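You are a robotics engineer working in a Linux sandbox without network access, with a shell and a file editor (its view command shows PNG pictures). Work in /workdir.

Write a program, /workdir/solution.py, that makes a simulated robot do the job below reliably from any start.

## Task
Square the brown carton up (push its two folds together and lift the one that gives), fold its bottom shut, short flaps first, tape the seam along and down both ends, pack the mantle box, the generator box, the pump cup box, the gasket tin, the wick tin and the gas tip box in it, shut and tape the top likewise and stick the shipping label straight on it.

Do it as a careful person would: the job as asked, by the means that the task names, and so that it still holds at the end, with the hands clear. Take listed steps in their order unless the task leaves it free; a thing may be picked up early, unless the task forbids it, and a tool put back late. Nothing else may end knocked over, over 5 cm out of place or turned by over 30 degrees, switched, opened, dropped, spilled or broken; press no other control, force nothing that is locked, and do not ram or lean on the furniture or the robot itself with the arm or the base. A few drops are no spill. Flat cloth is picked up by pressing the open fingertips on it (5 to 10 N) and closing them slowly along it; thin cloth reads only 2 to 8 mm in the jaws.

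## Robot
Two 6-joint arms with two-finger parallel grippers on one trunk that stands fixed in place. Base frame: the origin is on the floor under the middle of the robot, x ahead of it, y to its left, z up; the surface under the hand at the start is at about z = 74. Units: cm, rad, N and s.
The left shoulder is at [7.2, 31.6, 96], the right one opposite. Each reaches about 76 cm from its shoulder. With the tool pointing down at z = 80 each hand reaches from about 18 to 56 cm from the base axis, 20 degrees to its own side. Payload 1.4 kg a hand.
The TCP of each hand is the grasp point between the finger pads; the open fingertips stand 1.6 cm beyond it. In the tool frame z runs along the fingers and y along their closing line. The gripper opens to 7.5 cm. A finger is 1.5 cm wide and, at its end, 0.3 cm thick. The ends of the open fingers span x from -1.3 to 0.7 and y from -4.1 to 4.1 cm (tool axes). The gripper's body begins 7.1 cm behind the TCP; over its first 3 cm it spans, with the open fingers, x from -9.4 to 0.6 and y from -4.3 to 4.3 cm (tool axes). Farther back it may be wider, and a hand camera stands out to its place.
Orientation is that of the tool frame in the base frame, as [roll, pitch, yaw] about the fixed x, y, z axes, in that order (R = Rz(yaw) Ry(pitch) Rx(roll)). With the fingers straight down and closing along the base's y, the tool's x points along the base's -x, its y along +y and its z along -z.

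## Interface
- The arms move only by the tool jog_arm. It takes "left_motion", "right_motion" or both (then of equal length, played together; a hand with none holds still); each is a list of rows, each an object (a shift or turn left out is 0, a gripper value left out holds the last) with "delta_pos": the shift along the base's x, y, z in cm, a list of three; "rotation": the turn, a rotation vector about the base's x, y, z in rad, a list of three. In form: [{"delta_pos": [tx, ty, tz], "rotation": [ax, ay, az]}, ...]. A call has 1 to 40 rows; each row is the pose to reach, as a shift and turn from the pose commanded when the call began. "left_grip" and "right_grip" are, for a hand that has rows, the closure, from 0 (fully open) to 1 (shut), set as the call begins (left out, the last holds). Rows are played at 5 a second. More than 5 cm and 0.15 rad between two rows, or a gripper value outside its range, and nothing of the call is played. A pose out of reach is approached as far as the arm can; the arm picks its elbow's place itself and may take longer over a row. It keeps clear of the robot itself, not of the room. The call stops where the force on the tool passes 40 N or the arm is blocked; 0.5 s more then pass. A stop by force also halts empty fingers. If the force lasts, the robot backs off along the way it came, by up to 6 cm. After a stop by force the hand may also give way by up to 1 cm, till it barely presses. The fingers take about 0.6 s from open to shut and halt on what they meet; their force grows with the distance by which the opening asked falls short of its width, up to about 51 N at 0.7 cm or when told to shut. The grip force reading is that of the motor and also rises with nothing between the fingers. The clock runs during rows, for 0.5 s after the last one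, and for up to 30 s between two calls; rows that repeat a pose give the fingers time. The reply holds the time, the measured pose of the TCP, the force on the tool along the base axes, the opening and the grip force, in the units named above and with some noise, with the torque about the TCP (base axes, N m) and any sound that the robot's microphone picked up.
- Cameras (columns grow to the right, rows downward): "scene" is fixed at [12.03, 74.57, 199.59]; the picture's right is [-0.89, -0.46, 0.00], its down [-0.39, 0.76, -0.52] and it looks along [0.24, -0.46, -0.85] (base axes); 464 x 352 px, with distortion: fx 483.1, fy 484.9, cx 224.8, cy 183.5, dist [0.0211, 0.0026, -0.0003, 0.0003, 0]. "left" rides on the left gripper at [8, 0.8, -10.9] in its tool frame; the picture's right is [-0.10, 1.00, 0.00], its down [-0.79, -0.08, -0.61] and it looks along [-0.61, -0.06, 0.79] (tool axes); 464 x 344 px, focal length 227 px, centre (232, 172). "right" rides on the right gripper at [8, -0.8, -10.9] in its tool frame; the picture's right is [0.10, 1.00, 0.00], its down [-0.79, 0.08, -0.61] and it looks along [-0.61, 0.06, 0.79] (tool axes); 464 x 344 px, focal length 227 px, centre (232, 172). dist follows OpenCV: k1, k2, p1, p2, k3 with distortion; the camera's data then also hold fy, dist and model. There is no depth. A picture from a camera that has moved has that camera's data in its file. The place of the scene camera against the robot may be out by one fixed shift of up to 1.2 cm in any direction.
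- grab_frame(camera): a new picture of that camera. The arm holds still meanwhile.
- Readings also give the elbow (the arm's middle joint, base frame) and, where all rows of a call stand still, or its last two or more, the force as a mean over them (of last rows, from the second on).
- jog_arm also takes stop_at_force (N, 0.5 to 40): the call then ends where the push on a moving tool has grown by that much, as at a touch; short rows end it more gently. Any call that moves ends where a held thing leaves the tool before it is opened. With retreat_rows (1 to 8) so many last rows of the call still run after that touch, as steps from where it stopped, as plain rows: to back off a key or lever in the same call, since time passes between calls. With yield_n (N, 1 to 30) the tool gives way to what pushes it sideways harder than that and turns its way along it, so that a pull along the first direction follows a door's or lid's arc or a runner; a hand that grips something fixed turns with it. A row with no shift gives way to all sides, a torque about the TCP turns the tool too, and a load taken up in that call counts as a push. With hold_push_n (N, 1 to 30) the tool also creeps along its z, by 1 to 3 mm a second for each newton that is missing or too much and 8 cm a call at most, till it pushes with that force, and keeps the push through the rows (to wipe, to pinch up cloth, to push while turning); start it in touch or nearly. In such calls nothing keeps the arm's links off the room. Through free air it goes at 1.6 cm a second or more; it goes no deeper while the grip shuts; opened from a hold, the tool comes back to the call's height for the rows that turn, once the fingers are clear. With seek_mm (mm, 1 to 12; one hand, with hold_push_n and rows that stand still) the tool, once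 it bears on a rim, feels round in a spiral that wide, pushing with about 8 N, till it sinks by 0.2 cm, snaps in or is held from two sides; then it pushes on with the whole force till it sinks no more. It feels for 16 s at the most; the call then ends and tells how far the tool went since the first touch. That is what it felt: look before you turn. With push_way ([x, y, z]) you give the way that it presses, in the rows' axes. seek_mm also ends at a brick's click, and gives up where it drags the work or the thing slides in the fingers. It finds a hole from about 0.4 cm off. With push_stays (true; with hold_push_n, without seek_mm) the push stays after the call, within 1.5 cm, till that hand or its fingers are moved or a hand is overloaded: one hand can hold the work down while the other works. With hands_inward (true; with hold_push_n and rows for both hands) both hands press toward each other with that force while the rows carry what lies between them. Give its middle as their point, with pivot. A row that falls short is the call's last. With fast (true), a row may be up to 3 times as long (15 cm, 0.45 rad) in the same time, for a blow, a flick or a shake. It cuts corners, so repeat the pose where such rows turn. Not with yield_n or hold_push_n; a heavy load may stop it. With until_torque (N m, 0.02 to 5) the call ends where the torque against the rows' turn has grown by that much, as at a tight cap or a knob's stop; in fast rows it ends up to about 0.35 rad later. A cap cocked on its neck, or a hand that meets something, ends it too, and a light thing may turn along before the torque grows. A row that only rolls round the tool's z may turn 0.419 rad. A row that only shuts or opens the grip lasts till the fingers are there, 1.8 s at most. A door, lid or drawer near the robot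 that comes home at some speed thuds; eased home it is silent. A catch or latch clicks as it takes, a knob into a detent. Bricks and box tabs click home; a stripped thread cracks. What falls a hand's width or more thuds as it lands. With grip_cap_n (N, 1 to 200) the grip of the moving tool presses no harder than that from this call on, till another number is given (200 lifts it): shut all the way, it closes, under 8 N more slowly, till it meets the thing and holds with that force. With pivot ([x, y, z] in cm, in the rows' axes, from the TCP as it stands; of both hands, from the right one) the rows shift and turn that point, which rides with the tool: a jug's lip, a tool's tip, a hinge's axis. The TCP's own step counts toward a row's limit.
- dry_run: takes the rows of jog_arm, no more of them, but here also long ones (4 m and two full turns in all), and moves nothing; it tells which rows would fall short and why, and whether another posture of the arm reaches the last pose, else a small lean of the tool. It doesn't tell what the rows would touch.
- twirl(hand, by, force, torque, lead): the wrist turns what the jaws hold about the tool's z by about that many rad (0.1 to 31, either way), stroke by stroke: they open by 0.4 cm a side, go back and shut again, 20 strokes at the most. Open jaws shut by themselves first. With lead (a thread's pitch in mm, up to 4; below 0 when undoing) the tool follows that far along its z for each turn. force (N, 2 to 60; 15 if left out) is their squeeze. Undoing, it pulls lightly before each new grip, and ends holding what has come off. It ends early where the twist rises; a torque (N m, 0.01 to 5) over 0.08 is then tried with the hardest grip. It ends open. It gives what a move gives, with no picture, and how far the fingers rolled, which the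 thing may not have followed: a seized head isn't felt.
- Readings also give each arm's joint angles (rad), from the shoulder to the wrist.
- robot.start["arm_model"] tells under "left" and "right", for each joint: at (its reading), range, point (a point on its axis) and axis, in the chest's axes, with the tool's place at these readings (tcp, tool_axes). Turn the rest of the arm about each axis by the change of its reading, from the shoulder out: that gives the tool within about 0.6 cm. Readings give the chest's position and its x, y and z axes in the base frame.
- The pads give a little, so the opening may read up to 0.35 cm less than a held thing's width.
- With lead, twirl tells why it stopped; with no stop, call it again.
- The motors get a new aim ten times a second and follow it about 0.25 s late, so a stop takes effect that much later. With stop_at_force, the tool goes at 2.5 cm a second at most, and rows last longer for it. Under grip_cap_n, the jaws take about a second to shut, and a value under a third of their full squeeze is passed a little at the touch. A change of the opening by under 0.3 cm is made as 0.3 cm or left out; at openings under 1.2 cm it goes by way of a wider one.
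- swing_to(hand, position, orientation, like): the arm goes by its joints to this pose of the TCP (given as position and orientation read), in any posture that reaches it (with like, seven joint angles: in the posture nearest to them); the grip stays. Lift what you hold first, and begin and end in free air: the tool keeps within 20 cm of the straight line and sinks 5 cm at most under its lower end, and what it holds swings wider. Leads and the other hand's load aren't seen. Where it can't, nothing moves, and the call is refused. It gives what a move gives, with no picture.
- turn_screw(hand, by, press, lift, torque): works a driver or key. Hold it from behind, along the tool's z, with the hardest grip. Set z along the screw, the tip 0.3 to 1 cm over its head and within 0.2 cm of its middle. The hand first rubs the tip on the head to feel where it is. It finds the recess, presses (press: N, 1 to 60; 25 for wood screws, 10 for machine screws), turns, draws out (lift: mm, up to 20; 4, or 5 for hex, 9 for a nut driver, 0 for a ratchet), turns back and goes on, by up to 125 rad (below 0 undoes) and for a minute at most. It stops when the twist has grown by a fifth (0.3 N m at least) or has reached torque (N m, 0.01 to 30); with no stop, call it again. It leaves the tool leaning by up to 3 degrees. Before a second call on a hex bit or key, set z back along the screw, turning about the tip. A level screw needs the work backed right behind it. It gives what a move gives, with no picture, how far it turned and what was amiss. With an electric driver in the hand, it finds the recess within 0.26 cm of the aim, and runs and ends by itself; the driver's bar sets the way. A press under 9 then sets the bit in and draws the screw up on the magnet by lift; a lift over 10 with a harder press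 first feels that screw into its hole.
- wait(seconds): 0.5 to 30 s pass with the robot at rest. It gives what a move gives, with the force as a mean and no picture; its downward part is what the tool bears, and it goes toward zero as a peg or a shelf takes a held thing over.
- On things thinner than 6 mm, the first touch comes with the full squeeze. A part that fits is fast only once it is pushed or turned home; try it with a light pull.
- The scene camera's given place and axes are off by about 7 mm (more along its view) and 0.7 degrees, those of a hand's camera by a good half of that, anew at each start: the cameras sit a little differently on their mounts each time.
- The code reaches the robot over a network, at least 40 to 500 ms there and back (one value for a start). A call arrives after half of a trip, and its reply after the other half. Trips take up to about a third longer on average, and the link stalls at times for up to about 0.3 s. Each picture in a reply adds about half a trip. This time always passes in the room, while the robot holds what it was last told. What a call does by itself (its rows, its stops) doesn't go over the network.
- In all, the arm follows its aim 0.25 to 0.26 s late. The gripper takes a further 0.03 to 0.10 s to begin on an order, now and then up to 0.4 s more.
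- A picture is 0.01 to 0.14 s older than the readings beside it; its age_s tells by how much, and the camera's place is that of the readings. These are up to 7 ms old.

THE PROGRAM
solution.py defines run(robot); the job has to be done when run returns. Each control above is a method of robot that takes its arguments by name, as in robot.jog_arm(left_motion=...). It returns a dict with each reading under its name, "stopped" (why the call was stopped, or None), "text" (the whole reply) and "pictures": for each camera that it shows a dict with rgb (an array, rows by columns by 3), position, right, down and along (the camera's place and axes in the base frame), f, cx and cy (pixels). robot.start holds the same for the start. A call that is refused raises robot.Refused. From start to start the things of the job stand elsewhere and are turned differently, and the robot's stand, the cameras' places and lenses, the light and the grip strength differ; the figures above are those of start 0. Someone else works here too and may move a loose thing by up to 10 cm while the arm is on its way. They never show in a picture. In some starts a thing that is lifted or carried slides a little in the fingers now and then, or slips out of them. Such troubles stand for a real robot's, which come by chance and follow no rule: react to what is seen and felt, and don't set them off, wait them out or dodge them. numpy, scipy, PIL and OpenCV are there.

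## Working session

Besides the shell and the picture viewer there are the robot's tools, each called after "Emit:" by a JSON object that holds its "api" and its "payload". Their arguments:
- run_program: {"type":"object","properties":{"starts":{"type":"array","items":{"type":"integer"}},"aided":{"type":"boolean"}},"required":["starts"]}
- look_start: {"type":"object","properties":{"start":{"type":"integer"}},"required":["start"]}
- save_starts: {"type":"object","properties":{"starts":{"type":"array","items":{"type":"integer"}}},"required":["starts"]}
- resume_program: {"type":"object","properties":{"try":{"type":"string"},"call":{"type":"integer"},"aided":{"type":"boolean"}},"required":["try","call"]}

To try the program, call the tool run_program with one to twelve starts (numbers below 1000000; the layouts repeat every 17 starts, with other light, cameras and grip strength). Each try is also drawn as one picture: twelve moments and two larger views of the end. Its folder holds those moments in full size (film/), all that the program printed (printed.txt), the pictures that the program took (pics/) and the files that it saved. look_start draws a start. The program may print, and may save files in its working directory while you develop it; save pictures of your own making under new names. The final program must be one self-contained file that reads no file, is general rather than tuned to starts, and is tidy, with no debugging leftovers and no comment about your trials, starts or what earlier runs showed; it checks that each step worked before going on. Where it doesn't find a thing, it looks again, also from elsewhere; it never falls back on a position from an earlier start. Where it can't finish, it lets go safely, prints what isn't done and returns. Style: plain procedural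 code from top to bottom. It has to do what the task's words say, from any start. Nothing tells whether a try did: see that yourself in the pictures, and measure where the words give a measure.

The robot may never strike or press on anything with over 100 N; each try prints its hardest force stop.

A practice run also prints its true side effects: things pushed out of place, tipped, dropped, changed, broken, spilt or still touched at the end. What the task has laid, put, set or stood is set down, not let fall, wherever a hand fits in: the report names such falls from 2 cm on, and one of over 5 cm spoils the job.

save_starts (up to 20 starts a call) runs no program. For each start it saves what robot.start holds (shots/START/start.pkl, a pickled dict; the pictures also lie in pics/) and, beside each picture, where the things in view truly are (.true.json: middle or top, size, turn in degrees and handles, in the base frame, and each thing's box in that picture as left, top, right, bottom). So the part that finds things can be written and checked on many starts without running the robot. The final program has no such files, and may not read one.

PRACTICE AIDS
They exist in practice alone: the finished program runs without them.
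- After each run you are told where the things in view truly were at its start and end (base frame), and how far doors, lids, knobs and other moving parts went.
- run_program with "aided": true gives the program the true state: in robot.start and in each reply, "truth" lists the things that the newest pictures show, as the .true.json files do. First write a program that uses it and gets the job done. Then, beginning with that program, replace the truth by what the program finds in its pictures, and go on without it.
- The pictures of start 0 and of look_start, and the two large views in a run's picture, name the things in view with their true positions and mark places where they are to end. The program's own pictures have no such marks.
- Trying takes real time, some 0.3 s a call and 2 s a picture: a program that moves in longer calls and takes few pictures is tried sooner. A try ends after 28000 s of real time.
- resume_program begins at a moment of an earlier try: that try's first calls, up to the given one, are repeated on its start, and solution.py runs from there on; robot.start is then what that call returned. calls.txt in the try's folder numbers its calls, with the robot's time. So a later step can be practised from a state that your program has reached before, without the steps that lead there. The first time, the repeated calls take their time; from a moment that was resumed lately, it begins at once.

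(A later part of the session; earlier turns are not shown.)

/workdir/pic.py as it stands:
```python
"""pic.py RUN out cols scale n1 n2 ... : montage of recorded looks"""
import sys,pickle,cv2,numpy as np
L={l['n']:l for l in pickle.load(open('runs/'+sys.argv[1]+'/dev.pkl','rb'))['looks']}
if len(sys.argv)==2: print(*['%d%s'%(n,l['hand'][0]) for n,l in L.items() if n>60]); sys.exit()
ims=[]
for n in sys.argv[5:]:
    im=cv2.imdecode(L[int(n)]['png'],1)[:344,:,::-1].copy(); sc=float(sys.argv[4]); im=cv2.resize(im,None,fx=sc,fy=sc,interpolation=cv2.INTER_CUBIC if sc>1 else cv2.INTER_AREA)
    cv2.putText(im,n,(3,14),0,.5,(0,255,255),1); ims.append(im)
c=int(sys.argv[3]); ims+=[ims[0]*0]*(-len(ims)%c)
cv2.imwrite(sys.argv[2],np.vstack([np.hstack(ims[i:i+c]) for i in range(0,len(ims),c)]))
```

```bash
cd /workdir; cat p/p7_fold.py p/p9_pack.py
```

```text
# ---------------------------------------------------------------- folding the flaps

FAR, NEAR, LEFT, RIGHT = range(4)
BOTTOM_UP, UPRIGHT = 91.65, 84.3          # height of the upper creases


def see_carton(spread=(1.5, 1.5, 5, 1.5, 3, 3, 3, 3), hands=SIDE):
    """Look where the standing carton is and how its flaps stand."""
    model, views = open_carton(known['rim']), []
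    for offset in (vec(-15, 24, 26), vec(-22, 20, 32), vec(-6, 27, 28)):
        views += watch(frame(known['carton'], known['rim'])[0], hands, offset)
        place, score = fit(model, known['carton'], spread, views, 'tan', 24)
        if score < 0.2:
            starts = [known['carton'] + np.r_[x, y, np.zeros(6)] for x in (-7, 0, 7) for y in (-7, 0, 7)]
            rough = best_fit(model, starts, np.maximum(spread, (3, 3, 10, 0, 0, 0, 0, 0)), views, 'tan', 20)[0]
            place, score = best_fit(model, [place, rough], spread, views, 'tan', 24)
        if score > 0.165:
            known['carton'] = place
            return views
    raise Trouble('the carton is not to be seen')


def see_flap(side, expected):
    """Look how far a flap that was just worked on stands folded."""
    def evidence(angle):
        corners, faces = open_carton(known['rim'])(np.where(np.arange(8) == 4 + side, angle, known['carton']))
        face = faces[4 + side]
        spots = spots_along(corners, list(zip(face[1:], face[2:] + face[:1])), 48)
        return support(corners[None], faces, spots, views, 'tan', 2)[0] + 0.06 * (angle > expected - 12)

    before, known['carton'][4 + side] = known['carton'][4 + side], expected
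    views = see_carton()
    known['carton'][4 + side] = max(np.arange(before, min(expected + 32, 96), 3), key=evidence)


def folding_place():
    """Near where the carton will be taped, with its near wall on the table."""
    ahead = max(0, known['table edge'] - 30)
    return free_place(rectangle(25, 17), vec(41.5 + ahead, -6 + ahead, 6), 1)


def off_place(place, tolerance):
    """Whether the carton stands too far from a place."""
    return (np.abs(known['carton'][:3] - place) > tolerance).any()


def hinge(side, place=None):
    """The middle of a flap's crease, and the outward normal of the wall under it."""
    place = known['carton'] if place is None else place
    middle, ahead, left = frame(place, known['rim'])
    across, sign = direction(place[2] + 90 + place[3]), 1 if side in (FAR, LEFT) else -1
    if side in (FAR, NEAR):
        return middle + sign * (HALF_LENGTH + CARD / 2) * ahead - CARD * Z, sign * cross(across, Z)
    return middle + sign * (HALF_WIDTH + CARD / 2) * across, sign * left


def on_arc(side, angle, radius, off=0):
    """A point on a flap that is folded by the angle, or so far off its outer face."""
    crease, out = hinge(side)
    return crease + radius * (Z * cos(angle) - out * sin(angle)) + off * (out * cos(angle) + Z * sin(angle))


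def lead(sides, places):
    """Take the carton by upright flaps, one for each hand, and lead it through the places."""
    def edge(hand, place, up=0):
        crease, out = hinge(sides[hand], place)
        along = cross(out, Z) * (1 if sides[hand] == LEFT else -1)
        back = 3 if sides[hand] == NEAR else 0
        p = crease + (6.4 + up) * Z - (back + 0.5 * up) * along
        options = [(p, tool(tilted(along, pitch), -along)) for pitch in range(20 + 3 * back, 56, 3)]
        return max(options, key=lambda option: min(margin(hand, *option), 0.08))

    start = known['carton']
    swing({hand: [edge(hand, start, 6) if hand in sides else parked(hand)] for hand in SIDE}, jaws=dict.fromkeys(sides, 5))
    move({hand: [edge(hand, start)] for hand in sides}, step=0.8)
    move({hand: [edge(hand, start)] for hand in sides}, jaws=dict.fromkeys(sides, 0), hold=4, grip_cap_n=200)
    if all(width(hand) > 0.12 for hand in sides):
        move({hand: [edge(hand, place, 0.3) for place in places] for hand in sides}, step=0.7, angle=0.04, hold=2)
        known['carton'] = np.r_[places[-1], start[4:]]
    move({hand: [edge(hand, known['carton'])] for hand in sides}, jaws=dict.fromkeys(sides, 3), hold=3)
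    move({hand: [edge(hand, known['carton'], 6)] for hand in sides})
    see_carton((1.2, 1.2, 4, 2 * len(sides) - 1, 4, 4, 5, 5))


def carry_to(place):
    lead({'left': LEFT} if known['carton'][1] + place[1] > -4 else {'right': RIGHT}, [np.r_[place, known['carton'][3]]])


def true_up():
    """Work the walls to and fro till they stay square."""
    for _ in range(4):
        if abs(known['carton'][3]) < 4:
            return
        past = -13 * np.sign(known['carton'][3])
        lead({'left': NEAR, 'right': RIGHT}, [np.r_[folding_place(), shear] for shear in (past, 0)])
    raise Trouble('the carton does not stay square')


def brace(hand, side, gap=0, up=0, force=0, place=None):
    """Fingertips against a wall, just under its crease."""
    crease, out = hinge(side, place)
    own = direction(heading(out) + 90) * np.sign(direction(heading(out) + 90)[1]) * SIDE[hand]
    if side == FAR:
        R, normal = tool(out - 0.28 * own - Z, -out), unit(out + Z)
        return leaning(hand, crease - 1.5 * own + 2.1 * R[:, 2] + (0.8 + gap) * normal + up * Z, R, -0.8 * force * normal)
    if side == NEAR:
        R, p = tool(-1.1 * out - 0.2 * own - Z, own), crease + (0.4 + gap) * out + (up - 1) * Z
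    else:
        R, p = tool(-(1.5 if known['rim'] == BOTTOM_UP else 1.2) * out + 0.05 * up * X - Z, -Z), crease + (0.4 + gap) * out + (up - 1.8) * Z
    return leaning(hand, p + 0.4 * up * SIDE[hand] * Y, R, -force * out)


def slide_to(place):
    """Clamp the long walls and slide the carton."""
    def clamp(where, gap=0, up=0, force=0):
        return lambda hand: brace(hand, LEFT if hand == 'left' else RIGHT, gap, up, force, where)

    start, goal = known['carton'], np.r_[place, known['carton'][3:]]
    swing({hand: [clamp(start, 2.5, 11)(hand)] for hand in SIDE}, jaws=dict.fromkeys(SIDE, 6))
    both(clamp(start, 2.5), step=2)
    both(clamp(start), clamp(start, 0, 0, 4), clamp(goal, 0, 0, 4), clamp(goal), step=0.5, angle=0.03, hold=2)
    both(clamp(goal, 2.5), clamp(goal, 2.5, 11))
    known['carton'] = goal
    see_carton()


def fold_far_flap():
    """The left hand bears on the flap's edge and then on its face, while the right backs the near wall."""
    _, ahead, left = frame(known['carton'])

    def pull(angle):
        return np.interp(angle, [30, 50, 70, 90], [0, 2.4, 1.6, 0])

    def finger(angle, up=0, share=1):
        z = unit(np.interp(angle, [0, 40, 90], [0.95, 0.9, 0.35]) * ahead - 0.45 * left - Z)
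        R, force = tool(z, left), -share * (np.interp(angle, [0, 10, 30, 60, 90, 110], [7, 8, 6, 4.5, 5.5, 7]) * Z + pull(angle) * ahead)
        if angle <= 40:
            return on_arc(FAR, angle, FLAP) + z + 0.4 * R[:, 1] * np.sign(R[2, 1]) + up * Z, R, force
        return leaning('left', on_arc(FAR, angle, np.interp(angle, [80, 120], [5.7, 5]), 0.4) + up * Z, R, force)

    swing({'right': [brace('right', NEAR, 3, 11)], 'left': [finger(0, 5, 0)]}, jaws=dict.fromkeys(SIDE, 0))
    move({'right': [brace('right', NEAR, 2.5), brace('right', NEAR)], 'left': [finger(0, 4, 0), finger(0, 3, 0)]}, step=1.3)
    angles = range(0, 121, 10)
    move({'left': [finger(0, 0, 0)] + [finger(angle) for angle in angles],
          'right': [brace('right', NEAR, force=0.8 * pull(angle)) for angle in (0, *angles)]}, step=0.6, hold=2)
    move({'left': [finger(100, 0, 0.4), finger(90, 0, 0), finger(80, 4, 0), finger(60, 9, 0)],
          'right': [brace('right', NEAR, gap, up) for gap, up in ((1, 0), (2, 0), (4, 5), (4, 11))]}, step=1.5)


def fold_flap(side):
    """One hand pushes the flap over while the other backs the opposite wall."""
    long = side != NEAR
    hand, other = ('left', 'right') if side == LEFT else ('right', 'left')
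    crease, out = hinge(side)
    if long:                       # a level finger keeps its hold on the flap, so that the carton cannot tip
        way, camera = direction(-76 * SIDE[hand]), 0.6 * X - Z
        strokes = [(-0.5, 5, 82, 1, 0), (0.8, 5, 82, 7.5, 3.5), (2.5, 4.9, 80, 7, 4), (4, 4.3, 68, 4.5, 4.5), (4.9, 2.6, 52, 1.5, 5.5),
                   (5.2, -0.4, 36, 0, 6.5)]
    else:
        way, camera = unit(0.4 * Y - out), out
        strokes = [(-0.5, 6.2, 57, 1, 0), (0.8, 6.2, 57, 5.5, 0.3), (2.8, 5.5, 54, 5, 1.3), (4.3, 4.4, 50, 3.4, 2.6), (5, 2.6, 45, 1.1, 4.1),
                   (5.2, 0.4, 38, 0, 4.9)]

    def finger(inward, up, pitch, push=0, press=0):
        return leaning(hand, crease - inward * out + up * Z, tool(tilted(way, pitch), camera), -push * out - press * Z)

    def backing(gap, up=0, push=0):
        return brace(other, side ^ 1, gap, up, 0.9 * push)

    swing({hand: [finger(-4, 11, 55)], other: [backing(2.5, 11)]}, jaws={hand: 0, other: 6 if long else 0})
    move({hand: [finger(-3, *strokes[0][1:3])], other: [backing(2.5)]}, step=2)
    move({hand: [finger(*stroke) for stroke in strokes],
          other: [backing(gap, 0, stroke[3]) for stroke, gap in zip(strokes, (0, 0, 0, 0, 1, 2))]}, step=0.6, angle=0.05, hold=2)
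    move({hand: [finger(5, 2, 40), finger(2.5, 5.5, 45), finger(-1, 11, 45)], other: [backing(2.5, up) for up in (0, 2, 11)]}, step=1.5)


def crease_flap(side):
    """Pinch a folded short flap against its own wall, so that it springs back no higher than level."""
    crease, out = hinge(side)
    left = frame(known['carton'])[2]

    def jaws(depth, inward, force=0):
        p, R, _ = leaning('right', crease - 3.6 * left - depth * Z, tool(-Z - 0.06 * left, -left))
        slant = max(depth, 0) * (R[:, 2] @ out) / -R[2, 2]
        return p + (0.7 * slant - inward) * out, R, -force * Z

    swing({'right': [jaws(-11, 1.3)], 'left': [parked('left')]}, jaws={'right': 5.2})
    go('right', jaws(-5, 1.3))
    for depth, inward, opening in ((-1.2, 1.3, 5.2), (-1.2, 1.1, 6.4), (2.4, 1.1, 6.4), (2.4, 1.1, 4.4), (4.9, 1.2, 4.4), (4.9, 0.8, 2)):
        go('right', jaws(depth, inward, 2.5), jaws=opening, step=0.6, hold=2)
    for depth, opening in ((4.6, 4.6), (3.4, 5.6), (1.8, 6.6), (-2, OPEN)):
        go('right', aim['right'][:2], jaws(depth, 1.3), jaws=opening, step=0.4)
    go('right', jaws(-11, 1.3))


def fold_flaps():
    """Short flaps first. Each step is chosen from how the flaps are seen to stand."""
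    for _ in range(24):
        angles = known['carton'][4:]
        untouched = max(angles[LEFT], angles[RIGHT]) < 20
        creased = min(angles[FAR], angles[NEAR]) >= 74
        wanted = taping_place() - (1.1, 0, 0.5) if creased else folding_place()      # the long flaps push it on a little
        if untouched and off_place(wanted, (1.2, 1.5, 3) if creased else (3, 3, 9)):
            carry_to(wanted)
            continue
        for side, least, expected, work in ((FAR, 40, 70, lambda _: fold_far_flap()), (NEAR, 35, 50, fold_flap),
                                            (NEAR, 74 * untouched, 88, crease_flap), (FAR, 74 * untouched, 88, crease_flap),
                                            (LEFT, 38, 50, fold_flap), (RIGHT, 38, 50, fold_flap)):
            if angles[side] < least:
                work(side)
                see_flap(side, expected)
                break
        else:
            return
        if side == LEFT and known['carton'][4 + LEFT] < 20:                         # it has jammed on a short flap
            crease_flap(FAR)
            see_carton()
            crease_flap(NEAR)
            see_carton()
    raise Trouble('the flaps do not fold')




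# ---------------------------------------------------------------- turning the carton over and packing it

# Per item: where the hand lets go in the carton (along, to the left, height, pitch) and how far beyond the item's middle it grips.
# The ends stay low, because the short flaps swing down into the carton when they are creased.
SLOTS = {'mantle box': (-0.4, 2.4, 78.1, 0, 1.7), 'generator box': (-0.4, -3, 78.1, 0, 2.4), 'pump cup box': (-0.5, -2.9, 80, 0, 0.5),
         'gasket tin': (5.3, 2.5, 78.1, 28, 0), 'wick tin': (-0.5, 2.6, 80.6, 0, 0), 'gas tip box': (5.3, -2.6, 78.1, 28, 0)}
FRAGILE = {'mantle box'}
HAND_CORNERS = np.array([[9, 0, -10.9], [-9.4, 4.3, -7.1], [-9.4, -4.3, -7.1], [0.6, 4.3, -7.1], [0.6, -4.3, -7.1], [-4.4, 0, -14]])


def packing_place():
    """Where the left hand can stand upright inside the carton."""
    y = free_place(rectangle(25, 17), vec(42, 4, 0), 2)[1]
    return free_place(rectangle(25, 17), vec(max(42 + 0.5 * (y - 4), known['table edge'] + 6.5), y, 0), 2)


def tip_over():
    """Clamp the long walls near their near end, lift that end and lead it on till the carton stands on its far end."""
    middle, ahead, _ = frame(known['carton'])
    start, y = middle - 6.5 * ahead, free_place(rectangle(20, 17), vec(47, 0, 0))[1]

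    def clamp(x, z, spin, part, gap=0, force=0):
        def waypoint(hand):
            out = direction((1 - part) * known['carton'][2] + 90 * SIDE[hand])
            toe = 0.24 + (1 - part) * (-0.19 if hand == 'left' else 0.06)
            R = tool(toe * X - SIDE[hand] * Y - 0.165 * Z, turn(Y, 70 + spin) @ X)
            return tipped(vec(x, start[1] + part * (y - start[1]), z) + (7.95 + gap) * out, R, -force * out)
        return waypoint

    swing({hand: [clamp(start[0] + 3, 97, 0, 0, 5)(hand)] for hand in SIDE}, jaws=dict.fromkeys(SIDE, 0), grip_cap_n=200)
    both(clamp(start[0], 88.8, 0, 0, 2), step=2)
    both(clamp(start[0], 88.8, 0, 0), clamp(start[0], 88.8, 0, 0, 0, 5), step=0.6, hold=2)
    way = ((start[0] + 1.5, 93, 20, 0.2), (38.5, 97.7, 55, 0.7), (43, 97, 80, 1), (48, 95.2, 88, 1), (52.8, 91.6, 90, 1))
    both(*[clamp(*place, 0, 5) for place in way], step=0.7, angle=0.05, hold=2)
    both(clamp(*way[-1]), clamp(*way[-1], 3), clamp(48, 99, 70, 1, 7), step=1)
    known['on end'] = vec(50.6, y, 0)


def see_on_end():
    """Whether the carton is seen to stand on its end."""
    corners, faces = open_carton(UPRIGHT)(np.zeros(8))
    model = placed(((corners - 79.2 * Z) @ turn(Y, -90).T + 85.3 * Z, faces + [[4, 5, 6, 7]]))
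    views = []
    for offset in (vec(-22, 22, 22), vec(-24, 14, 28)):
        views += watch(frame(known['on end'], 88)[0] - 4 * X, SIDE, offset)
        place, score = best_fit(model, [known['on end'] + x * X for x in (-3, 0, 3)], [2, 1.5, 5], views, 'tan', 20)
        if score > 0.16:
            known['on end'] = place
            return True
    return False


def take_top_flap():
    """Grip the left top flap of the carton that stands on its end. Tells whether that worked."""
    middle, ahead, left = frame(known['on end'], 85.4)
    p, R = middle - 10.4 * ahead + 7.7 * left, tool(tilted(ahead, 82), -Z)
    before, above = (p - 4.8 * ahead + 0.7 * Z, R), (p - 5.5 * ahead + 9 * Z + left, turn(left, 18) @ R)
    swing({'left': [above], 'right': [parked('right')]}, jaws={'left': 4.2})
    go('left', before, (p, R), step=1, hold=2)
    grip('left', 0, hold=5)
    if width('left') > 0.12:
        return True
    go('left', before, above, jaws=4.2, step=1)
    return False


def set_upright():
    """Let the carton swing under the hand that holds its top flap, and set it down."""
    def held(p, pitch):
        return p, tool(tilted(X, pitch), -X - Z)

    known['carton'], known['rim'] = np.r_[packing_place(), np.zeros(5)], UPRIGHT
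    (p, R, _), end = aim['left'], frame(known['carton'], 89.7)[0] + 7.7 * Y
    go('left', (p + 3 * Z, R), held(vec(39, (p[1] + end[1]) / 2, 92), 55), held(vec(40.5, end[1] - 1, 94), 25),
       (end + 2.5 * Z, lean('left', *held(end + 2.5 * Z, 0), 0.04)), step=1, angle=0.05)
    go('left', (end - 0.4 * Z, lean('left', *held(end, -3), 0.04)), step=0.5, hold=2)
    grip('left', 3)
    go('left', held(end + 7 * Z, 15))
    see_carton((2, 2, 5, 1, 4, 4, 4, 5))


def turn_over():
    for _ in range(3):
        tip_over()
        if see_on_end():
            break
        see_carton((3, 3, 8, 0.5, 0.1, 0.1, 0.1, 0.1))
    else:
        raise Trouble('the carton does not tip onto its end')
    if not any((attempt == 0 or see_on_end()) and take_top_flap() for attempt in range(3)):
        raise Trouble('the top flap cannot be gripped')
    set_upright()


def clear_of_carton(p, R):
    middle, ahead, left = frame(known['carton'])
    local = np.abs((p + HAND_CORNERS @ R.T - middle) @ np.array([ahead, left, Z]).T)
    return (local > (HALF_LENGTH + 2, HALF_WIDTH + 2.2, UPRIGHT + FLAP + 2)).any(1).all()


def grasp(name):
    """How to take an item: the pose, and the width that comes between the jaws."""
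    _, length, breadth, _ = ORDER[name]
    wished, beyond = SLOTS[name][3:]
    turns = range(0, 360, 15 if 'tin' in name else 90 if length < 5.5 else 180)
    options = [(abs(pitch - wished) * (0.3 + length / 9) + 1.5 * abs(side) + 1.2 * abs(skew) + 9 * (quarter % 180 > 0) * (length > breadth),
                quarter, pitch, side, skew)
               for quarter in turns for pitch in range(-12, 49, 4) for side in range(-18, 19, 6) for skew in (0, -8, 8)]
    for _, quarter, pitch, side, skew in sorted(options):
        along, across = direction(known[name][2] + quarter + skew), breadth if quarter % 180 == 0 else length
        R = turn(along, side) @ tool(tilted(along, pitch), -along)
        p = frame(known[name], BOARD + 1 + abs(sin(side)) * across / 3)[0] + beyond * along - 1.6 * R[2, 2] * Z + 0.3 * R[:, 0]
        if all(margin('left', q, R) > 0.07 and clear_of_carton(q, R) for q in (p, p - 4 * R[:, 2])):
            return p, R, across
    raise Trouble('the %s is out of reach' % name)


def over(p, R, height):
    """A reachable pose of the left hand that lies so far back from p."""
    p = p - height * unit(R[:, 2] - Z) - 0.3 * max(0, height - 4) * outward('left', p) * (np.linalg.norm(level(p - shoulder('left'))) > 42)
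    return p, lean('left', p, R, 0.07)


def see_item(name):
    """Look for an item all over the left half of the table."""
    views = []
    for target in (known[name], known['order board'], packing_place() + 16 * Y):
        views += watch(frame(target, BOARD)[0], ['left'], vec(-12, -3, 30))
        place, score = find_item(name, views, within(known[name], 14 + 16 * (len(views) - 1)) & ~inside(rectangle(25, 18), known['carton']))
        if score > least_score(name):
            known[name] = place
            return
    raise Trouble('the %s is not to be seen' % name)


def take_item(name):
    """Pick an item up; gives the pose that the hand took it at."""
    for _ in range(5):
        p, R, across = grasp(name)
        swing({'left': [over(p, R, 17), over(p, R, 11)], 'right': [parked('right')] * 2}, jaws={'left': OPEN}, hold=3)
        place, score = fit_item(name, [look('left')], known[name])
        if score < least_score(name):
            see_item(name)
            continue
        moved, known[name] = np.linalg.norm(place[:2] - known[name][:2]), place
        if moved > 1.5:
            continue
        p, R, across = grasp(name)
        swing({'left': [over(p, R, 10), over(p, R, 4)]}, jaws={'left': min(OPEN, across + 2.6)}, grip_cap_n=200)
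        go('left', (p, R), step=0.8, hold=2)
        grip('left', 0, hold=8, grip_cap_n=14 if name in FRAGILE else 28)
        if min(abs(width('left') - size) for size in ORDER[name][1:]) < 0.7 and go('left', over(p, R, 4), over(p, R, 12), step=1.5):
            return p, R
        go('left', aim['left'], over(p, R, 11), jaws=OPEN, grip_cap_n=200, step=1)
    raise Trouble('the %s cannot be picked up' % name)


def dangles(name, p, R):
    """Whether a long item, taken at a pose, is seen to have swung down about the grip."""
    colour, length, breadth, height = ORDER[name]
    if length < 6:
        return False
    corners, faces = placed(prism(rectangle(length, breadth), BOARD, BOARD + height))(known[name][:3])
    corners = (corners - p) @ R
    corners -= corners.mean(0) * Y
    view = dict(look('left'), camera=mounted('left'))
    swung = best_fit(lambda x: (corners @ turn(Y, x[0]).T + x[1:], faces), [(angle, 0, 0, 0) for angle in (0, -35, -70)],
                     [12, 0.3, 0.15, 0.35], [view], colour)[0][0]
    return abs(swung) > 30


def put_back(name, p, R):
    """Stand a dangling item's low end where it lay, and lay the item down about that end."""
    reach = ORDER[name][1] / 2 + SLOTS[name][4]
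    along = -unit(level(R[:, 0]))
    arc = [p + reach * ((cos(angle) - 1) * along + sin(angle) * Z) for angle in range(60, -1, -15)]
    arc = [(point, lean('left', point, R, 0.07)) for point in [arc[0] + 5 * Z] + arc]
    go('left', *by_joints('left', aim['left'], beside_carton(), over(p, R, 17), arc[0]), step=2.2, angle=0.1)
    go('left', *arc, step=0.6, hold=2)
    grip('left', OPEN, grip_cap_n=200)
    go('left', over(p, R, 11))


def in_carton(along, aside, height, pitch):
    """A pose of the left hand in or over the carton, pitched further where reaching there takes that."""
    middle, ahead, left = frame(known['carton'])
    p = middle + along * ahead + aside * left + height * Z
    options = [(p, tool(tilted(ahead, angle), -ahead)) for angle in range(pitch, 45)]
    return max(options, key=lambda option: min(margin('left', *option), 0.06))


def beside_carton():
    return in_carton(-2, 17, 101, 0)


def stow(name, taken_at, R):
    """Lower the held item through the middle of the opening, where the hand fits, and let go of it in its slot.

    Tells whether it is in the carton. An item that hangs askew lands on its far edge and falls back, so it is let go farther on.
    """
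    along, aside, height, pitch, _ = SLOTS[name]
    slant, entry = np.clip(math.degrees(math.asin(-R[2, 0])) - pitch, -10, 35), 0.2 + 0.163 * pitch
    along, height = along + 0.05 * slant, height + 0.02 * abs(slant) * (height > 79)
    places = [(entry, aside / 2, z) for z in (100.5, 97, 94, 90, 87, 84)] + [(entry, aside, 83.3), ((entry + along) / 2, aside, 81.5)]
    for _ in range(3):
        way = [in_carton(*place, pitch) for place in places]
        if go('left', *by_joints('left', aim['left'], beside_carton()), way[0], step=2.2, angle=0.1, hold=1):
            if dangles(name, taken_at, R):
                put_back(name, taken_at, R)
                return False
            go('left', *way[1:], in_carton(along, aside, height, pitch), step=0.8, angle=0.05, hold=2)
        p, (middle, ahead, left) = aim['left'][0], frame(known['carton'])
        over_opening = abs((p - middle) @ ahead) < 8 and abs((p - middle) @ left) < 5
        let_go = width('left') < 1.5 or over_opening and p[2] < height + 3
        if let_go:
            grip('left', min(OPEN, width('left') + 1), grip_cap_n=200)
        if over_opening:
            go('left', *[waypoint for waypoint in way[:0:-1] if waypoint[0][2] > p[2]], way[0], step=1.3, angle=0.07)
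        see_carton((1, 1, 3, 0.5, 3, 3, 3, 3), SIDE if let_go else ['right'])
        if let_go:
            return over_opening
        swing({'right': [parked('right')]})
    raise Trouble('the %s does not go into the carton' % name)


def pack():
    for name in ORDER:
        if not any(stow(name, *take_item(name)) for _ in range(4)):
            raise Trouble('the %s keeps slipping from the fingers' % name)
```

```bash
cd /workdir; cat p/pa_label.py p/pz_run.py; cat extra.py; cat build.py; cat lc.sh; python3 pic.py 139_start14 t0.png 2 1.2 222 294
```

```text
# ---------------------------------------------------------------- the label

LABEL_ASIDE = 3.4                 # the label lies on the left flap, from the seam to the edge


def on_label(middle, ahead, pitch, length=0, angle=0, back=0, up=0):
    """The right hand pinching the near end of a label, of which a length is lifted by an angle."""
    p = middle + (-4 - back + length * (1 - cos(angle))) * ahead + (up + length * sin(angle)) * Z
    return tipped(p, tool(tilted(ahead, 90 - pitch), cross(Z, ahead)))


def see_label():
    views = []
    for offset in (vec(-14, -5, 22), vec(-10, -12, 26), vec(-18, -9, 26)):
        views += watch(frame(known['label'], FEEDER_TOP)[0], ['right'], offset)
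        place, score = find_label(views, within(known['label'], 13))
        if score > 0.4:
            known['label'] = place
            return
    raise Trouble('the label is not to be seen')


def take_label():
    """Peel the label off upward; pulling it back would drag the feeder along."""
    for _ in range(4):
        see_label()
        middle, ahead, _ = frame(known['label'], FEEDER_TOP)
        swing({'right': [on_label(middle, ahead, 45, back=6, up=10)], 'left': [parked('left')]}, jaws={'right': 3.4}, hold=3, grip_cap_n=200)
        place, score = find_label([look('right')], within(known['label'], 13))
        if score < 0.3 or np.linalg.norm(place[:2] - known['label'][:2]) > 1.2:
            continue
        if not swing({'right': [on_label(middle, ahead, 30, back=4.5, up=0.6)]}, hold=2):
            continue
        settle('right')
        go('right', on_label(middle, ahead, 26), step=0.6, hold=2)
        grip('right', 0, hold=5)
        go('right', *[on_label(middle, ahead, angle + 8, length, angle) for length, angle in ((2, 25), (3, 35), (4.5, 45), (6.5, 50), (11, 50))],
           step=0.4, hold=2)
        go('right', on_label(middle, ahead, 35, up=15), step=1, hold=2)
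        if find_label([look('right')], within(known['label'], 13))[1] < 0.3:
            return
    raise Trouble('the label does not come off its feeder')


def stick_label():
    """Roll the label down from its far end, hold it with the left hand, draw the fingers out and press it on all over."""
    middle, ahead, left = top_frame()
    middle = middle + LABEL_ASIDE * left
    go('right', *by_joints('right', aim['right'], on_label(middle, ahead, 30, 9.7, 36, up=7)), on_label(middle, ahead, 25, 9.7, 36, up=1.5), step=2, hold=2)
    settle('right')
    go('right', *[on_label(middle, ahead, 22, *lift) for lift in ((9.7, 34), (7, 28), (4.5, 22), (2.5, 15))], step=0.5, hold=2)
    swing({'left': [dab(6, 12, 8), dab(5, LABEL_ASIDE, 2)]}, jaws={'left': 0})
    go('left', dab(5, LABEL_ASIDE, 0), dab(5, LABEL_ASIDE, 0, 5), step=0.5, hold=2)
    go('right', on_label(middle, ahead, 22, up=1), jaws=1.5, hold=3)
    go('right', on_label(middle, ahead, 22, back=5, up=1), step=0.5)
    go('right', on_label(middle - 12 * left, ahead, 40, back=6, up=12))
    for along in (3, 1, -1, -3, -4.8):
        go('left', dab(along + 2, LABEL_ASIDE, 1), dab(along, LABEL_ASIDE, 1), dab(along, LABEL_ASIDE, 0), dab(along, LABEL_ASIDE, 0, 5), step=0.6, hold=1)
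    go('left', dab(-4.8, LABEL_ASIDE, 0), dab(-3, 8, 10), step=1.5)


def check_label():
    views = see_carton()
    middle, _, left = top_frame()
    middle = middle + LABEL_ASIDE * left
    place, score = fit(placed(prism(LABEL, middle[2], middle[2])), np.r_[middle[:2], known['carton'][2]], [1.2, 1.2, 6], views, 'white')
    if score < 0.3 or abs(place[2] - known['carton'][2]) > 8:
        raise Trouble('the label does not lie straight on the carton')


# ---------------------------------------------------------------- the job

JOB = [('finding the things', [survey]),
       ('squaring the carton', [lay_out, hook_flap, square_up, stand_up, true_up]),
       ('folding the bottom shut', [fold_flaps]),
       ('taping the bottom', [tape_seam]),
       ('turning the carton over', [turn_over]),
       ('packing', [pack]),
       ('folding the top shut', [fold_flaps]),
       ('taping the top', [tape_seam]),
       ('sticking the label on', [take_label, stick_label, check_label])]


def let_go(hand):
    """Set down what the hand still holds, and take it clear."""
    p, R, _ = aim[hand]
    if hand == 'right' and holds_gun():
        go(hand, (p + 6 * Z, lean(hand, p + 6 * Z, R)))
        put_gun()
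    elif width(hand) > 0.12 and link['reply'][hand + '_gripper_force'] > 5:
        low = level(p) + min(p[2], BOARD + 2.5) * Z
        go(hand, (low, lean(hand, low, R)), step=0.5, stop_at_force=6)
    p, R, _ = aim[hand]
    high = level(p) + max(p[2], 102) * Z
    grip(hand, min(OPEN, width(hand) + 2))
    go(hand, (high, lean(hand, high, R)))
    swing({hand: [parked(hand)]}, jaws={hand: OPEN})


def run(robot):
    link.update(robot=robot, reply=robot.start)
    for hand in SIDE:
        restart(hand)
    for done, (_, steps) in enumerate(JOB):
        try:
            for step in steps:
                step()
        except (Trouble, robot.Refused) as trouble:
            print('Stopped: %s. Not done: %s.' % (trouble, ', '.join(name for name, _ in JOB[done:])))
            break
    else:
        print('The carton is packed, taped and labelled.')
    for hand in SIDE:
        try:
            let_go(hand)
        except (Trouble, robot.Refused) as trouble:
            print('The %s hand could not be taken clear: %s.' % (hand, trouble))
def wrap(name, after, before=None):
    g = globals(); f = g[name]
    def w(*a, **k):
        if before: before(*a, **k)
        r = f(*a, **k); after(r, *a, **k); return r
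    w.__name__ = name; g[name] = w
    for i, s in enumerate(STEPS):
        if s is f: STEPS[i] = w
def true_carton(T=None):
    T = DEV['truth'] if T is None else T; up = known.get('rim', 92) < 88; end = 'top' if up else 'bottom'
    now = lambda n: T.get('brown carton ' + n, {}).get('now', np.nan)
    t = now('left wall'); t = 180 - now('back wall') if np.isnan(t) else t; sh = (t - 90) * (-1 if up else 1)
    fl = [now('%s %s flap' % (k, end)) for k in (('right', 'left') if up else ('left', 'right')) + ('front', 'back')]
    if 'brown carton' not in T: return np.r_[np.nan, np.nan, np.nan, sh, fl], np.nan
    o = T['brown carton']; yaw = wrapped(o['yaw'], 180); c = np.array(o['centre']) - 7.67 * direction(yaw + 90 + np.nan_to_num(sh))
    return np.r_[c[:2], yaw, sh, fl], c[2]
SC = [0]
for n in ('fit', 'best_fit'): wrap(n, lambda r, *a, **k: SC.__setitem__(0, r[1]))
def _flat(r):
    o = DEV['truth'].get('brown carton inside'); log('flat', fm(r), '%.2f' % SC[0], 'true', o and fm(np.r_[(o['top'] + turn(Z, o['yaw']) @ vec(7.5, 4.45, 0))[:2], o['yaw'] + 90]))
wrap('see_flat', _flat)
def _carton(r, *a, **k):
    if LOG[-1].startswith('%d carton' % DEV['n']): LOG.pop()
    r = known['carton']; DEV['keep'](); t, z = true_carton(); log('carton', fm(r[:2]), fm(r[2:], 0), '%.2f' % SC[0], 'true', fm(t[:2]), fm(t[2:], 0), 'z%.1f' % z)
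wrap('see_carton', _carton); wrap('see_flap', _carton)
def PEEK(tag=''):
    peek(tag)
def peek(tag=''):
    link['robot'].grab_frame(camera='scene'); t, z = true_carton(); log('peek', tag, fm(t[:2]), fm(t[2:], 0), 'z%.1f' % z, 'w%.2f' % width('right'))
for n in ('fold_far_flap', 'fold_flap', 'crease_flap', 'lead', 'slide_to'): wrap(n, lambda r, *a: None, lambda *a, n=n: log('>', n, a[0] if a else ''))
def true_gun(T=None):
    from scipy.optimize import least_squares
    o = (T or DEV['truth']).get('red tape gun')
    if not o: return None
    c = np.array(o['centre']); v = np.array(o['handles'][0]) - c
    if o['tilt'] < 8: G = turn(Z, o['yaw'])
    else:
        f0 = turn(-Y, -10.6) @ -unit(v); f0 = unit(f0 - (f0 @ direction(100)) * direction(100)); s0 = -direction(100); G0 = np.array([f0, cross(s0, f0), s0]).T
        def res(r):
            G = rotation(r) @ G0
            return np.r_[(G @ vec(-9.3, -1.78, 0) - v) / 0.04, (G[:, 0] @ direction(o['yaw'] + 90)) / (0.005 * np.linalg.norm(G[:2, 0]) + 1e-4), (G[2, 2] - cos(o['tilt'])) / 0.005]
        G = rotation(least_squares(res, ZERO).x) @ G0
    return c + 14.16 * G[:, 0] - 4.85 * G[:, 1], G[:, 0], G[:, 1]
def gunpeek(tag=''):
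    if DEV['fake']: return
    link['robot'].grab_frame(camera='scene'); link['robot'].grab_frame(camera='right'); g = true_gun(); t, z = true_carton(); p, R = pose('right'); o, a = GUN_GRIP; r = p + R @ (-o @ a)
    m, A, L = top_frame(); M = np.array([A, L, Z]); lam = lambda n: np.degrees(np.arcsin(n @ A))
    log('gun', tag, 'est', fm(M @ (r - m)), '%.0f' % lam(R @ a[0]), 'true', g and fm(M @ (g[0] - m)) + ' %.0f side %.0f skew %.0f/%.0f' % (lam(g[1]), np.degrees(np.arcsin(g[1] @ L)), wrapped(heading(cross(g[2], g[1])) - heading(L)), wrapped(heading(-R @ a[2]) - heading(L))), 'F', fm(M @ effort('right'), 0), fm(t[:2]), fm(t[2:], 0))
wrap('roll', lambda r, p: gunpeek(fm(p[-1][:3]) + ' '.join(r)) if p in (FAR_WALL, FAR_EDGE, SEAM) else log('heard', *heard))
def items(tag=''):
    T = DEV['truth']; t, z = true_carton()
    if np.isnan(t[0]): t = known['carton']
    m, A, L = frame(t); M = np.array([A, L, Z])
    log('items', tag, *['%s%s%.0f' % (n[:3], fm(M @ (T[n]['centre'] - m)), T[n]['tilt']) for n in ORDER if n in T and abs((T[n]['centre'] - m) @ L) < 9])
wrap('fit_item', lambda r, n, *a: DEV['stage'] == 'pack' and log('item', n[:4], fm(r[0]), '%.2f' % r[1], n in DEV['truth'] and fm(np.r_[DEV['truth'][n]['centre'], DEV['truth'][n]['yaw']])))
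wrap('take_item', lambda r, n: log('w%.2f p%.0f' % (width('left'), -57 * r[1][2, 0])))
wrap('best_fit', lambda r, m, st, *a: len(st[0]) == 4 and st[0][1] == 0 and log('inhand', fm(r[0]), '%.2f' % r[1], *['t%.0f' % o['tilt'] for n, o in DEV['truth'].items() if n in ORDER and o['centre'][2] > 85]))
wrap('handle_breadth', lambda r: log('breadth %.1f %.1f' % (r, 16 * math.log(r / known.get('handle', r)))))
wrap('draw_to', lambda r, *a: None, lambda *a: log('> draw'))
wrap('tape_contrasts', lambda r: log('tape', fm(100 * r, 0)))
wrap('find_label', lambda r, *a: log('label seen', fm(r[0]), '%.2f' % r[1]))
wrap('hold_flaps', lambda r: log('held %.2f' % (pose('left')[0] - aim['left'][0])[2]))
wrap('check_label', lambda r: log('label score %.2f' % SC[0]))
wrap('pack', lambda r: items())
wrap('see_on_end', lambda r: log('on end', fm(known['on end']), '%.2f' % SC[0], *[fm(o['centre']) + '%.0f/%.0f' % (o['yaw'], o['tilt']) for n, o in DEV['truth'].items() if n == 'brown carton']))
wrap('see_gun', lambda r: log('gun at', fm(known['gun']), '%.2f' % SC[0], true_gun() and fm(true_gun()[0])))

def labelpeek(tag=''):
    link['robot'].grab_frame(camera='scene'); link['robot'].grab_frame(camera='right'); o = DEV['truth'].get('shipping label'); t, z = true_carton(); m, A, L = frame(t)
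    log('label', tag, o and (o['centre'], o['yaw'], o['tilt'], o['foot_top_z']), o and fm([(o['centre'] - m) @ A, (o['centre'] - m) @ L, wrapped(o['yaw'] + 90 - t[2], 180)]))
wrap('take_label', lambda r: labelpeek('up')); wrap('stick_label', lambda r: labelpeek('end'))
"""python3 build.py [final | run_folder last_stage_done] [stop_stage] -> solution.py"""
import sys,pickle,base64,os,glob,py_compile
src=''.join(open(f).read() for f in sorted(glob.glob('p/p*.py'))); a=sys.argv[1:]; blob=None
if a!=['final']:
    if a and a[0].startswith('runs'):
        st=pickle.load(open(a[0]+'/states.pkl','rb'))[a[1]]; a=a[2:]
        blob=base64.b64encode(pickle.dumps(st)).decode(); print('resume call',st['n'])
    src+='\nBLOB=%r\nSTOP=%r\nEXTRA=%r\n'%(blob,a[0] if a else None,open('extra.py').read())+open('dev.py').read()
open('solution.py','w').write(src); py_compile.compile('solution.py',doraise=True)
#!/bin/bash
# lc.sh RUN [from call or stage] [regex of lines to keep]: compact log; est shown only when it differs from the truth
python3 - "$@" <<'P'
import sys,glob,re,numpy as np
a=sys.argv+['0','.'][len(sys.argv)-2:]
for d in sorted(glob.glob('runs/%s%s'%(a[1],'' if '_' in a[1] else '_start*')),key=lambda d:int(d.split('start')[1])):
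    o=[]; on=a[2].isdigit()
    for l in open(d+'/log.txt'):
        n,l=l.strip().split(' ',1)
        on=on or l=='-- '+a[2]
        if not l.startswith('FAILED') and (not on or a[2].isdigit() and int(n)<int(a[2]) or not re.search(a[3],l)): continue
        if l.startswith('carton'):
            w=l.replace('[',' ').replace(']',' ').split(); e=np.array(w[1:9],float); t=np.array(w[11:19],float)
            bad=(np.abs(e-t)>(.8,.8,3,4,28,28,10,10)).any() or float(w[9])<.18
            l=l[7:] if bad else '(%.1f %.1f %.0f %.0f)'%tuple(t[:4])+' '.join('%.0f'%a for a in t[4:])
        elif l.startswith('flat'): l='flat'
        elif l.startswith('>'): l=l.replace('_flap','').replace("{'",'').replace("'",'').replace('}','').replace(' ','')
        elif l.startswith('--'): l=l[3:].upper()
        o.append(('\n  ' if l.startswith(('gun [','item')) else '')+(n+':' if l[0] in '([!' else '')+l[:130])
    s=' '.join(o); print('==',d.split('start')[1],s if len(s)<3500 else s[:1700]+' ... '+s[-1700:])
P
```

View /workdir/t0.png

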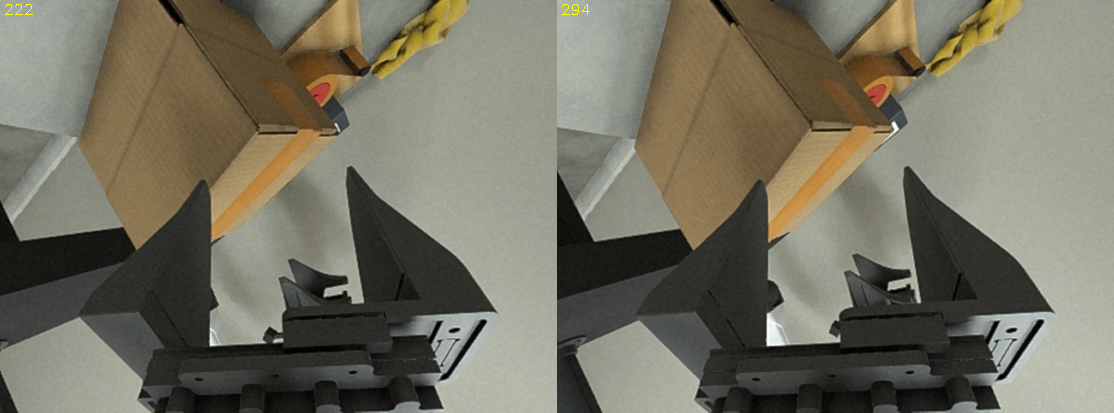

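```bash
cd /workdir; cat dev.py; cat pic.py; ./lc.sh 139_start14 0 '.'; ls runs/139_start14/pics | head -50
```

```text
# ================= development harness =================
import pickle, base64, traceback, time
np.set_printoptions(precision=2, suppress=True, linewidth=170)
DEV = {'n': 0, 'log': [], 'looks': [], 'truth': {}, 'fake': False, 'stage': ''}
STATE = ['joint_error', 'base_error', 'mount_error', 'white', 'command', 'aim', 'lag', 'bias', 'load', 'borne', 'known']
def fm(v, d=1): return '[' + ' '.join('%.*f' % (d, x) for x in np.ravel(v)) + ']'
class Proxy:
    def __init__(s, robot): s.r = robot; s.start = robot.start; s.Refused = getattr(robot, 'Refused', Exception)
    def jog_arm(s, **a):
        r = s.r.jog_arm(**a); DEV['n'] += 1
        now = dict(command, **{h: (command[h][0] + a[h + '_motion'][-1]['delta_pos'], rotation(a[h + '_motion'][-1]['rotation']) @ command[h][1]) for h in SIDE if h + '_motion' in a})
        DEV['log'].append((DEV['n'], DEV['stage'], {k: v for k, v in r.items() if k not in ('pictures', 'arm_model', 'truth')}, now, dict(aim), [h for h in SIDE if h + '_motion' in a], dict(load), dict(borne)))
        x = ' | '.join(l[:150] for l in r['text'].split('\n') if l and not l.startswith(('clock', 'left_', 'right_', 'chest', 'stopped')) and 'joints allow' not in l and 'heard: rip' not in l and 'stops so far' not in l)
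        if r['stopped'] or x: log('!', (r['stopped'] or '')[:110], x)
        return r
    def swing_to(s, **a):
        DEV['n'] += 1; log('! realign'); return s.r.swing_to(**a)
    def wait(s, **a):
        DEV['n'] += 1; return s.r.wait(**a)
    def grab_frame(s, camera):
        r = s.r.grab_frame(camera=camera); DEV['n'] += 1
        T = {o['name']: o for o in r.get('truth') or []}
        if DEV.get('tn') != DEV['n'] - 1: DEV['truth'] = {}
        DEV['tn'] = DEV['n']; DEV['truth'].update(T)
        if not DEV['fake']:
            DEV['looks'].append(dict(n=DEV['n'], stage=DEV['stage'], hand=camera, png=cv2.imencode('.png', r['pictures'][camera]['rgb'])[1], cam={k: v for k, v in r['pictures'][camera].items() if k != 'rgb'}, truth=T,
                                     w=width(camera) if camera in SIDE else 0))
        return r
LOG = []
def log(*a): LOG.append('%d ' % DEV['n'] + ' '.join(map(str, a)))
STEPS = [f for _, fs in JOB for f in fs]
exec(EXTRA)
def run(robot):
    link.update(robot=Proxy(robot), reply=robot.start)
    for hand in SIDE: restart(hand)
    steps = [s if callable(s) else s[1] for s in STEPS]; names = []
    for f in steps: names.append(f.__name__ + ('2' if f.__name__ in names else ''))
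    k = 0; states = {}; g = globals()
    if BLOB:
        st = pickle.loads(base64.b64decode(BLOB)); k = names.index(st['stage']) + 1; DEV['n'] = st['n']
        for a in STATE: g[a].update(st[a])
        if DEV['fake']: link['reply'] = dict(link['reply'], **st['reply'])
    def keep(key, name): states[key] = pickle.loads(pickle.dumps(dict({a: g[a] for a in STATE}, stage=name, n=DEV['n'], reply={k: v for k, v in link['reply'].items() if k not in ('pictures', 'arm_model', 'truth')})))
    DEV['keep'] = lambda: keep(str(DEV['n']), names[names.index(DEV['stage']) - 1])
    try:
        for f, name in list(zip(steps, names))[k:]:
            DEV['stage'] = name; log('--', name); f(); keep(name, name)
            if name == STOP: break
        print('DONE', DEV['n'], link['reply']['clock']); log('DONE')
    except Exception as e:
        log('FAILED', repr(e)[:100]); print('FAILED', DEV['stage'], DEV['n'], repr(e)[:200], ' < '.join('%s:%d' % (f.name, f.lineno) for f in traceback.extract_tb(e.__traceback__)[:0:-1][:5]))
    if not DEV['fake'] and not STOP:
        DEV['stage'] = 'end'
        for hand in SIDE:
            try: let_go(hand)
            except Exception as e: print('let_go', repr(e))
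    if not DEV['fake']:
        open('log.txt', 'w').write('\n'.join(LOG) + '\n'); pickle.dump(states, open('states.pkl', 'wb')); pickle.dump({k: DEV[k] for k in ('log', 'looks')}, open('dev.pkl', 'wb'))
"""pic.py RUN out cols scale n1 n2 ... : montage of recorded looks"""
import sys,pickle,cv2,numpy as np
L={l['n']:l for l in pickle.load(open('runs/'+sys.argv[1]+'/dev.pkl','rb'))['looks']}
if len(sys.argv)==2: print(*['%d%s'%(n,l['hand'][0]) for n,l in L.items() if n>60]); sys.exit()
ims=[]
for n in sys.argv[5:]:
    im=cv2.imdecode(L[int(n)]['png'],1)[:344,:,::-1].copy(); sc=float(sys.argv[4]); im=cv2.resize(im,None,fx=sc,fy=sc,interpolation=cv2.INTER_CUBIC if sc>1 else cv2.INTER_AREA)
    cv2.putText(im,n,(3,14),0,.5,(0,255,255),1); ims.append(im)
c=int(sys.argv[3]); ims+=[ims[0]*0]*(-len(ims)%c)
cv2.imwrite(sys.argv[2],np.vstack([np.hstack(ims[i:i+c]) for i in range(0,len(ims),c)]))
== 14 TAPE_SEAM >draw held 0.83 158:[42.2 -7.0] [13 -1 90 90 51 64] 0.30 true [42.2 -7.0] [14 -2 88 88 52 52] z86.6 >draw held 0.76 165:!  left hand out of reach, approached as far as the arm can: row 14 (row 14: the arm would meet the other arm; short by 0.7 cm and 166:!  left hand out of reach, approached as far as the arm can: row 1 (row 1: the arm would meet the other arm; short by 0.7 cm and 0 167:!  left hand out of reach, approached as far as the arm can: row 1 (row 1: the arm would meet the other arm; short by 0.7 cm and 0 168:! realign 171:(39.6 -7.5 14 -2)88 88 53 53 gun at [62.7 -32.6 -1.2] 0.65 [62.9 -32.6 78.1] breadth 89.8 0.0 held 0.74 breadth 95.2 0.9 
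  gun [12.7 -5.2 5.0]rip est [12.9 -0.4 -5.0] 5 true [12.8 0.6 -4.9] 7 side 4 skew -2/-3 F [-5 -1 -0] [39.8 -7.8] [14 -2 90 90 90 90 heard rip rip 
  gun [9.0 1.1 15.0]rip est [8.6 -0.5 1.3] 14 true [8.4 0.4 1.2] 16 side 3 skew 1/-1 F [0 -1 -8] [39.8 -7.9] [14 -2 90 90 90 90] 
  gun [-2.5 1.1 44.0]rip est [-2.6 -0.6 1.6] 44 true [-2.9 0.4 1.2] 45 side 4 skew 3/0 F [-1 -1 -8] [39.8 -7.8] [14 -2 90 90 90 90] heard rip rip heard rip rip snap 218:(41.2 -8.1 17 -2)nan 90 90 90 tape [84 77 74 75 80 78 57 19 23] 225:[41.2 -7.9] [18 -2 90 90 67 82] 0.23 true [41.2 -8.1] [17 -2 90 90 90 90] z86.6 >draw held 0.81 232:!  left hand out of reach, approached as far as the arm can: row 15 (row 15: the arm would meet the other arm; short by 0.4 cm and 233:!  left hand out of reach, approached as far as the arm can: row 1 (row 1: the arm would meet the other arm; short by 0.8 cm and 0 234:!  left hand out of reach, approached as far as the arm can: row 1 (row 1: the arm would meet the other arm; short by 0.7 cm and 0 235:! realign 238:[39.9 -7.4] [18 -2 90 90 65 84] 0.27 true [39.8 -7.2] [17 -2 90 90 90 90] z86.6 >slide_to[39.-6.12.] 245:[38.8 -6.0] [12 -3 89 91 67 84] 0.26 true [39.1 -6.0] [12 -2 nan 90 90 90] z86.6 gun at [64.1 -32.8 -1.3] 0.64 [64.3 -32.9 78.1] breadth 89.4 -0.1 held 0.89 breadth 88.5 -0.2 
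  gun [12.7 -5.2 5.0]rip est [13.4 0.8 -4.4] 7 true [13.1 0.8 -3.9] 8 side 2 skew 1/0 F [-5 0 -1] [39.2 -5.8] [12 -2 nan 90 90 90] heard rip 
  gun [9.0 1.1 15.0]rip est [9.3 0.5 1.5] 15 true [9.0 0.6 1.1] 16 side 1 skew 1/0 F [1 -0 -9] [39.2 -5.8] [12 -2 nan 90 90 90] 
  gun [-2.5 1.1 44.0]rip est [-2.1 0.4 1.7] 45 true [-2.1 0.8 1.1] 45 side 1 skew 1/0 F [-1 -1 -8] [39.2 -5.8] [12 -2 nan 90 90 90] heard rip rip heard rip rip snap 290:(41.0 -6.2 17 -2)nan 90 90 90 tape [83 78 72 74 80 68 53 15 21] 297:[40.7 -6.0] [17 -3 90 90 70 71] 0.23 true [41.0 -6.2] [17 -2 90 90 90 90] z86.6 gun at [63.6 -32.6 -1.2] 0.66 [63.9 -32.7 78.1] breadth 90.0 0.1 held 0.75 breadth 90.9 0.2 FAILED Trouble('a pose is out of reach')
182_right.json
182_right.png
192_left.json
192_left.png
193_right.json
193_right.png
206_left.json
206_left.png
207_right.json
207_right.png
209_right.json
209_right.png
211_right.json
211_right.png
218_right.json
218_right.png
228_right.json
228_right.png
230_scene.json
230_scene.png
231_right.json
231_right.png
234_scene.json
234_scene.png
235_right.json
235_right.png
239_scene.json
239_scene.png
240_right.json
240_right.png
257_left.json
257_left.png
258_right.json
258_right.png
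260_left.json
260_left.png
262_left.json
262_left.png
264_left.json
264_left.png
265_right.json
265_right.png
278_left.json
278_left.png
279_right.json
279_right.png
285_left.json
285_left.png
286_right.json
286_right.png
```

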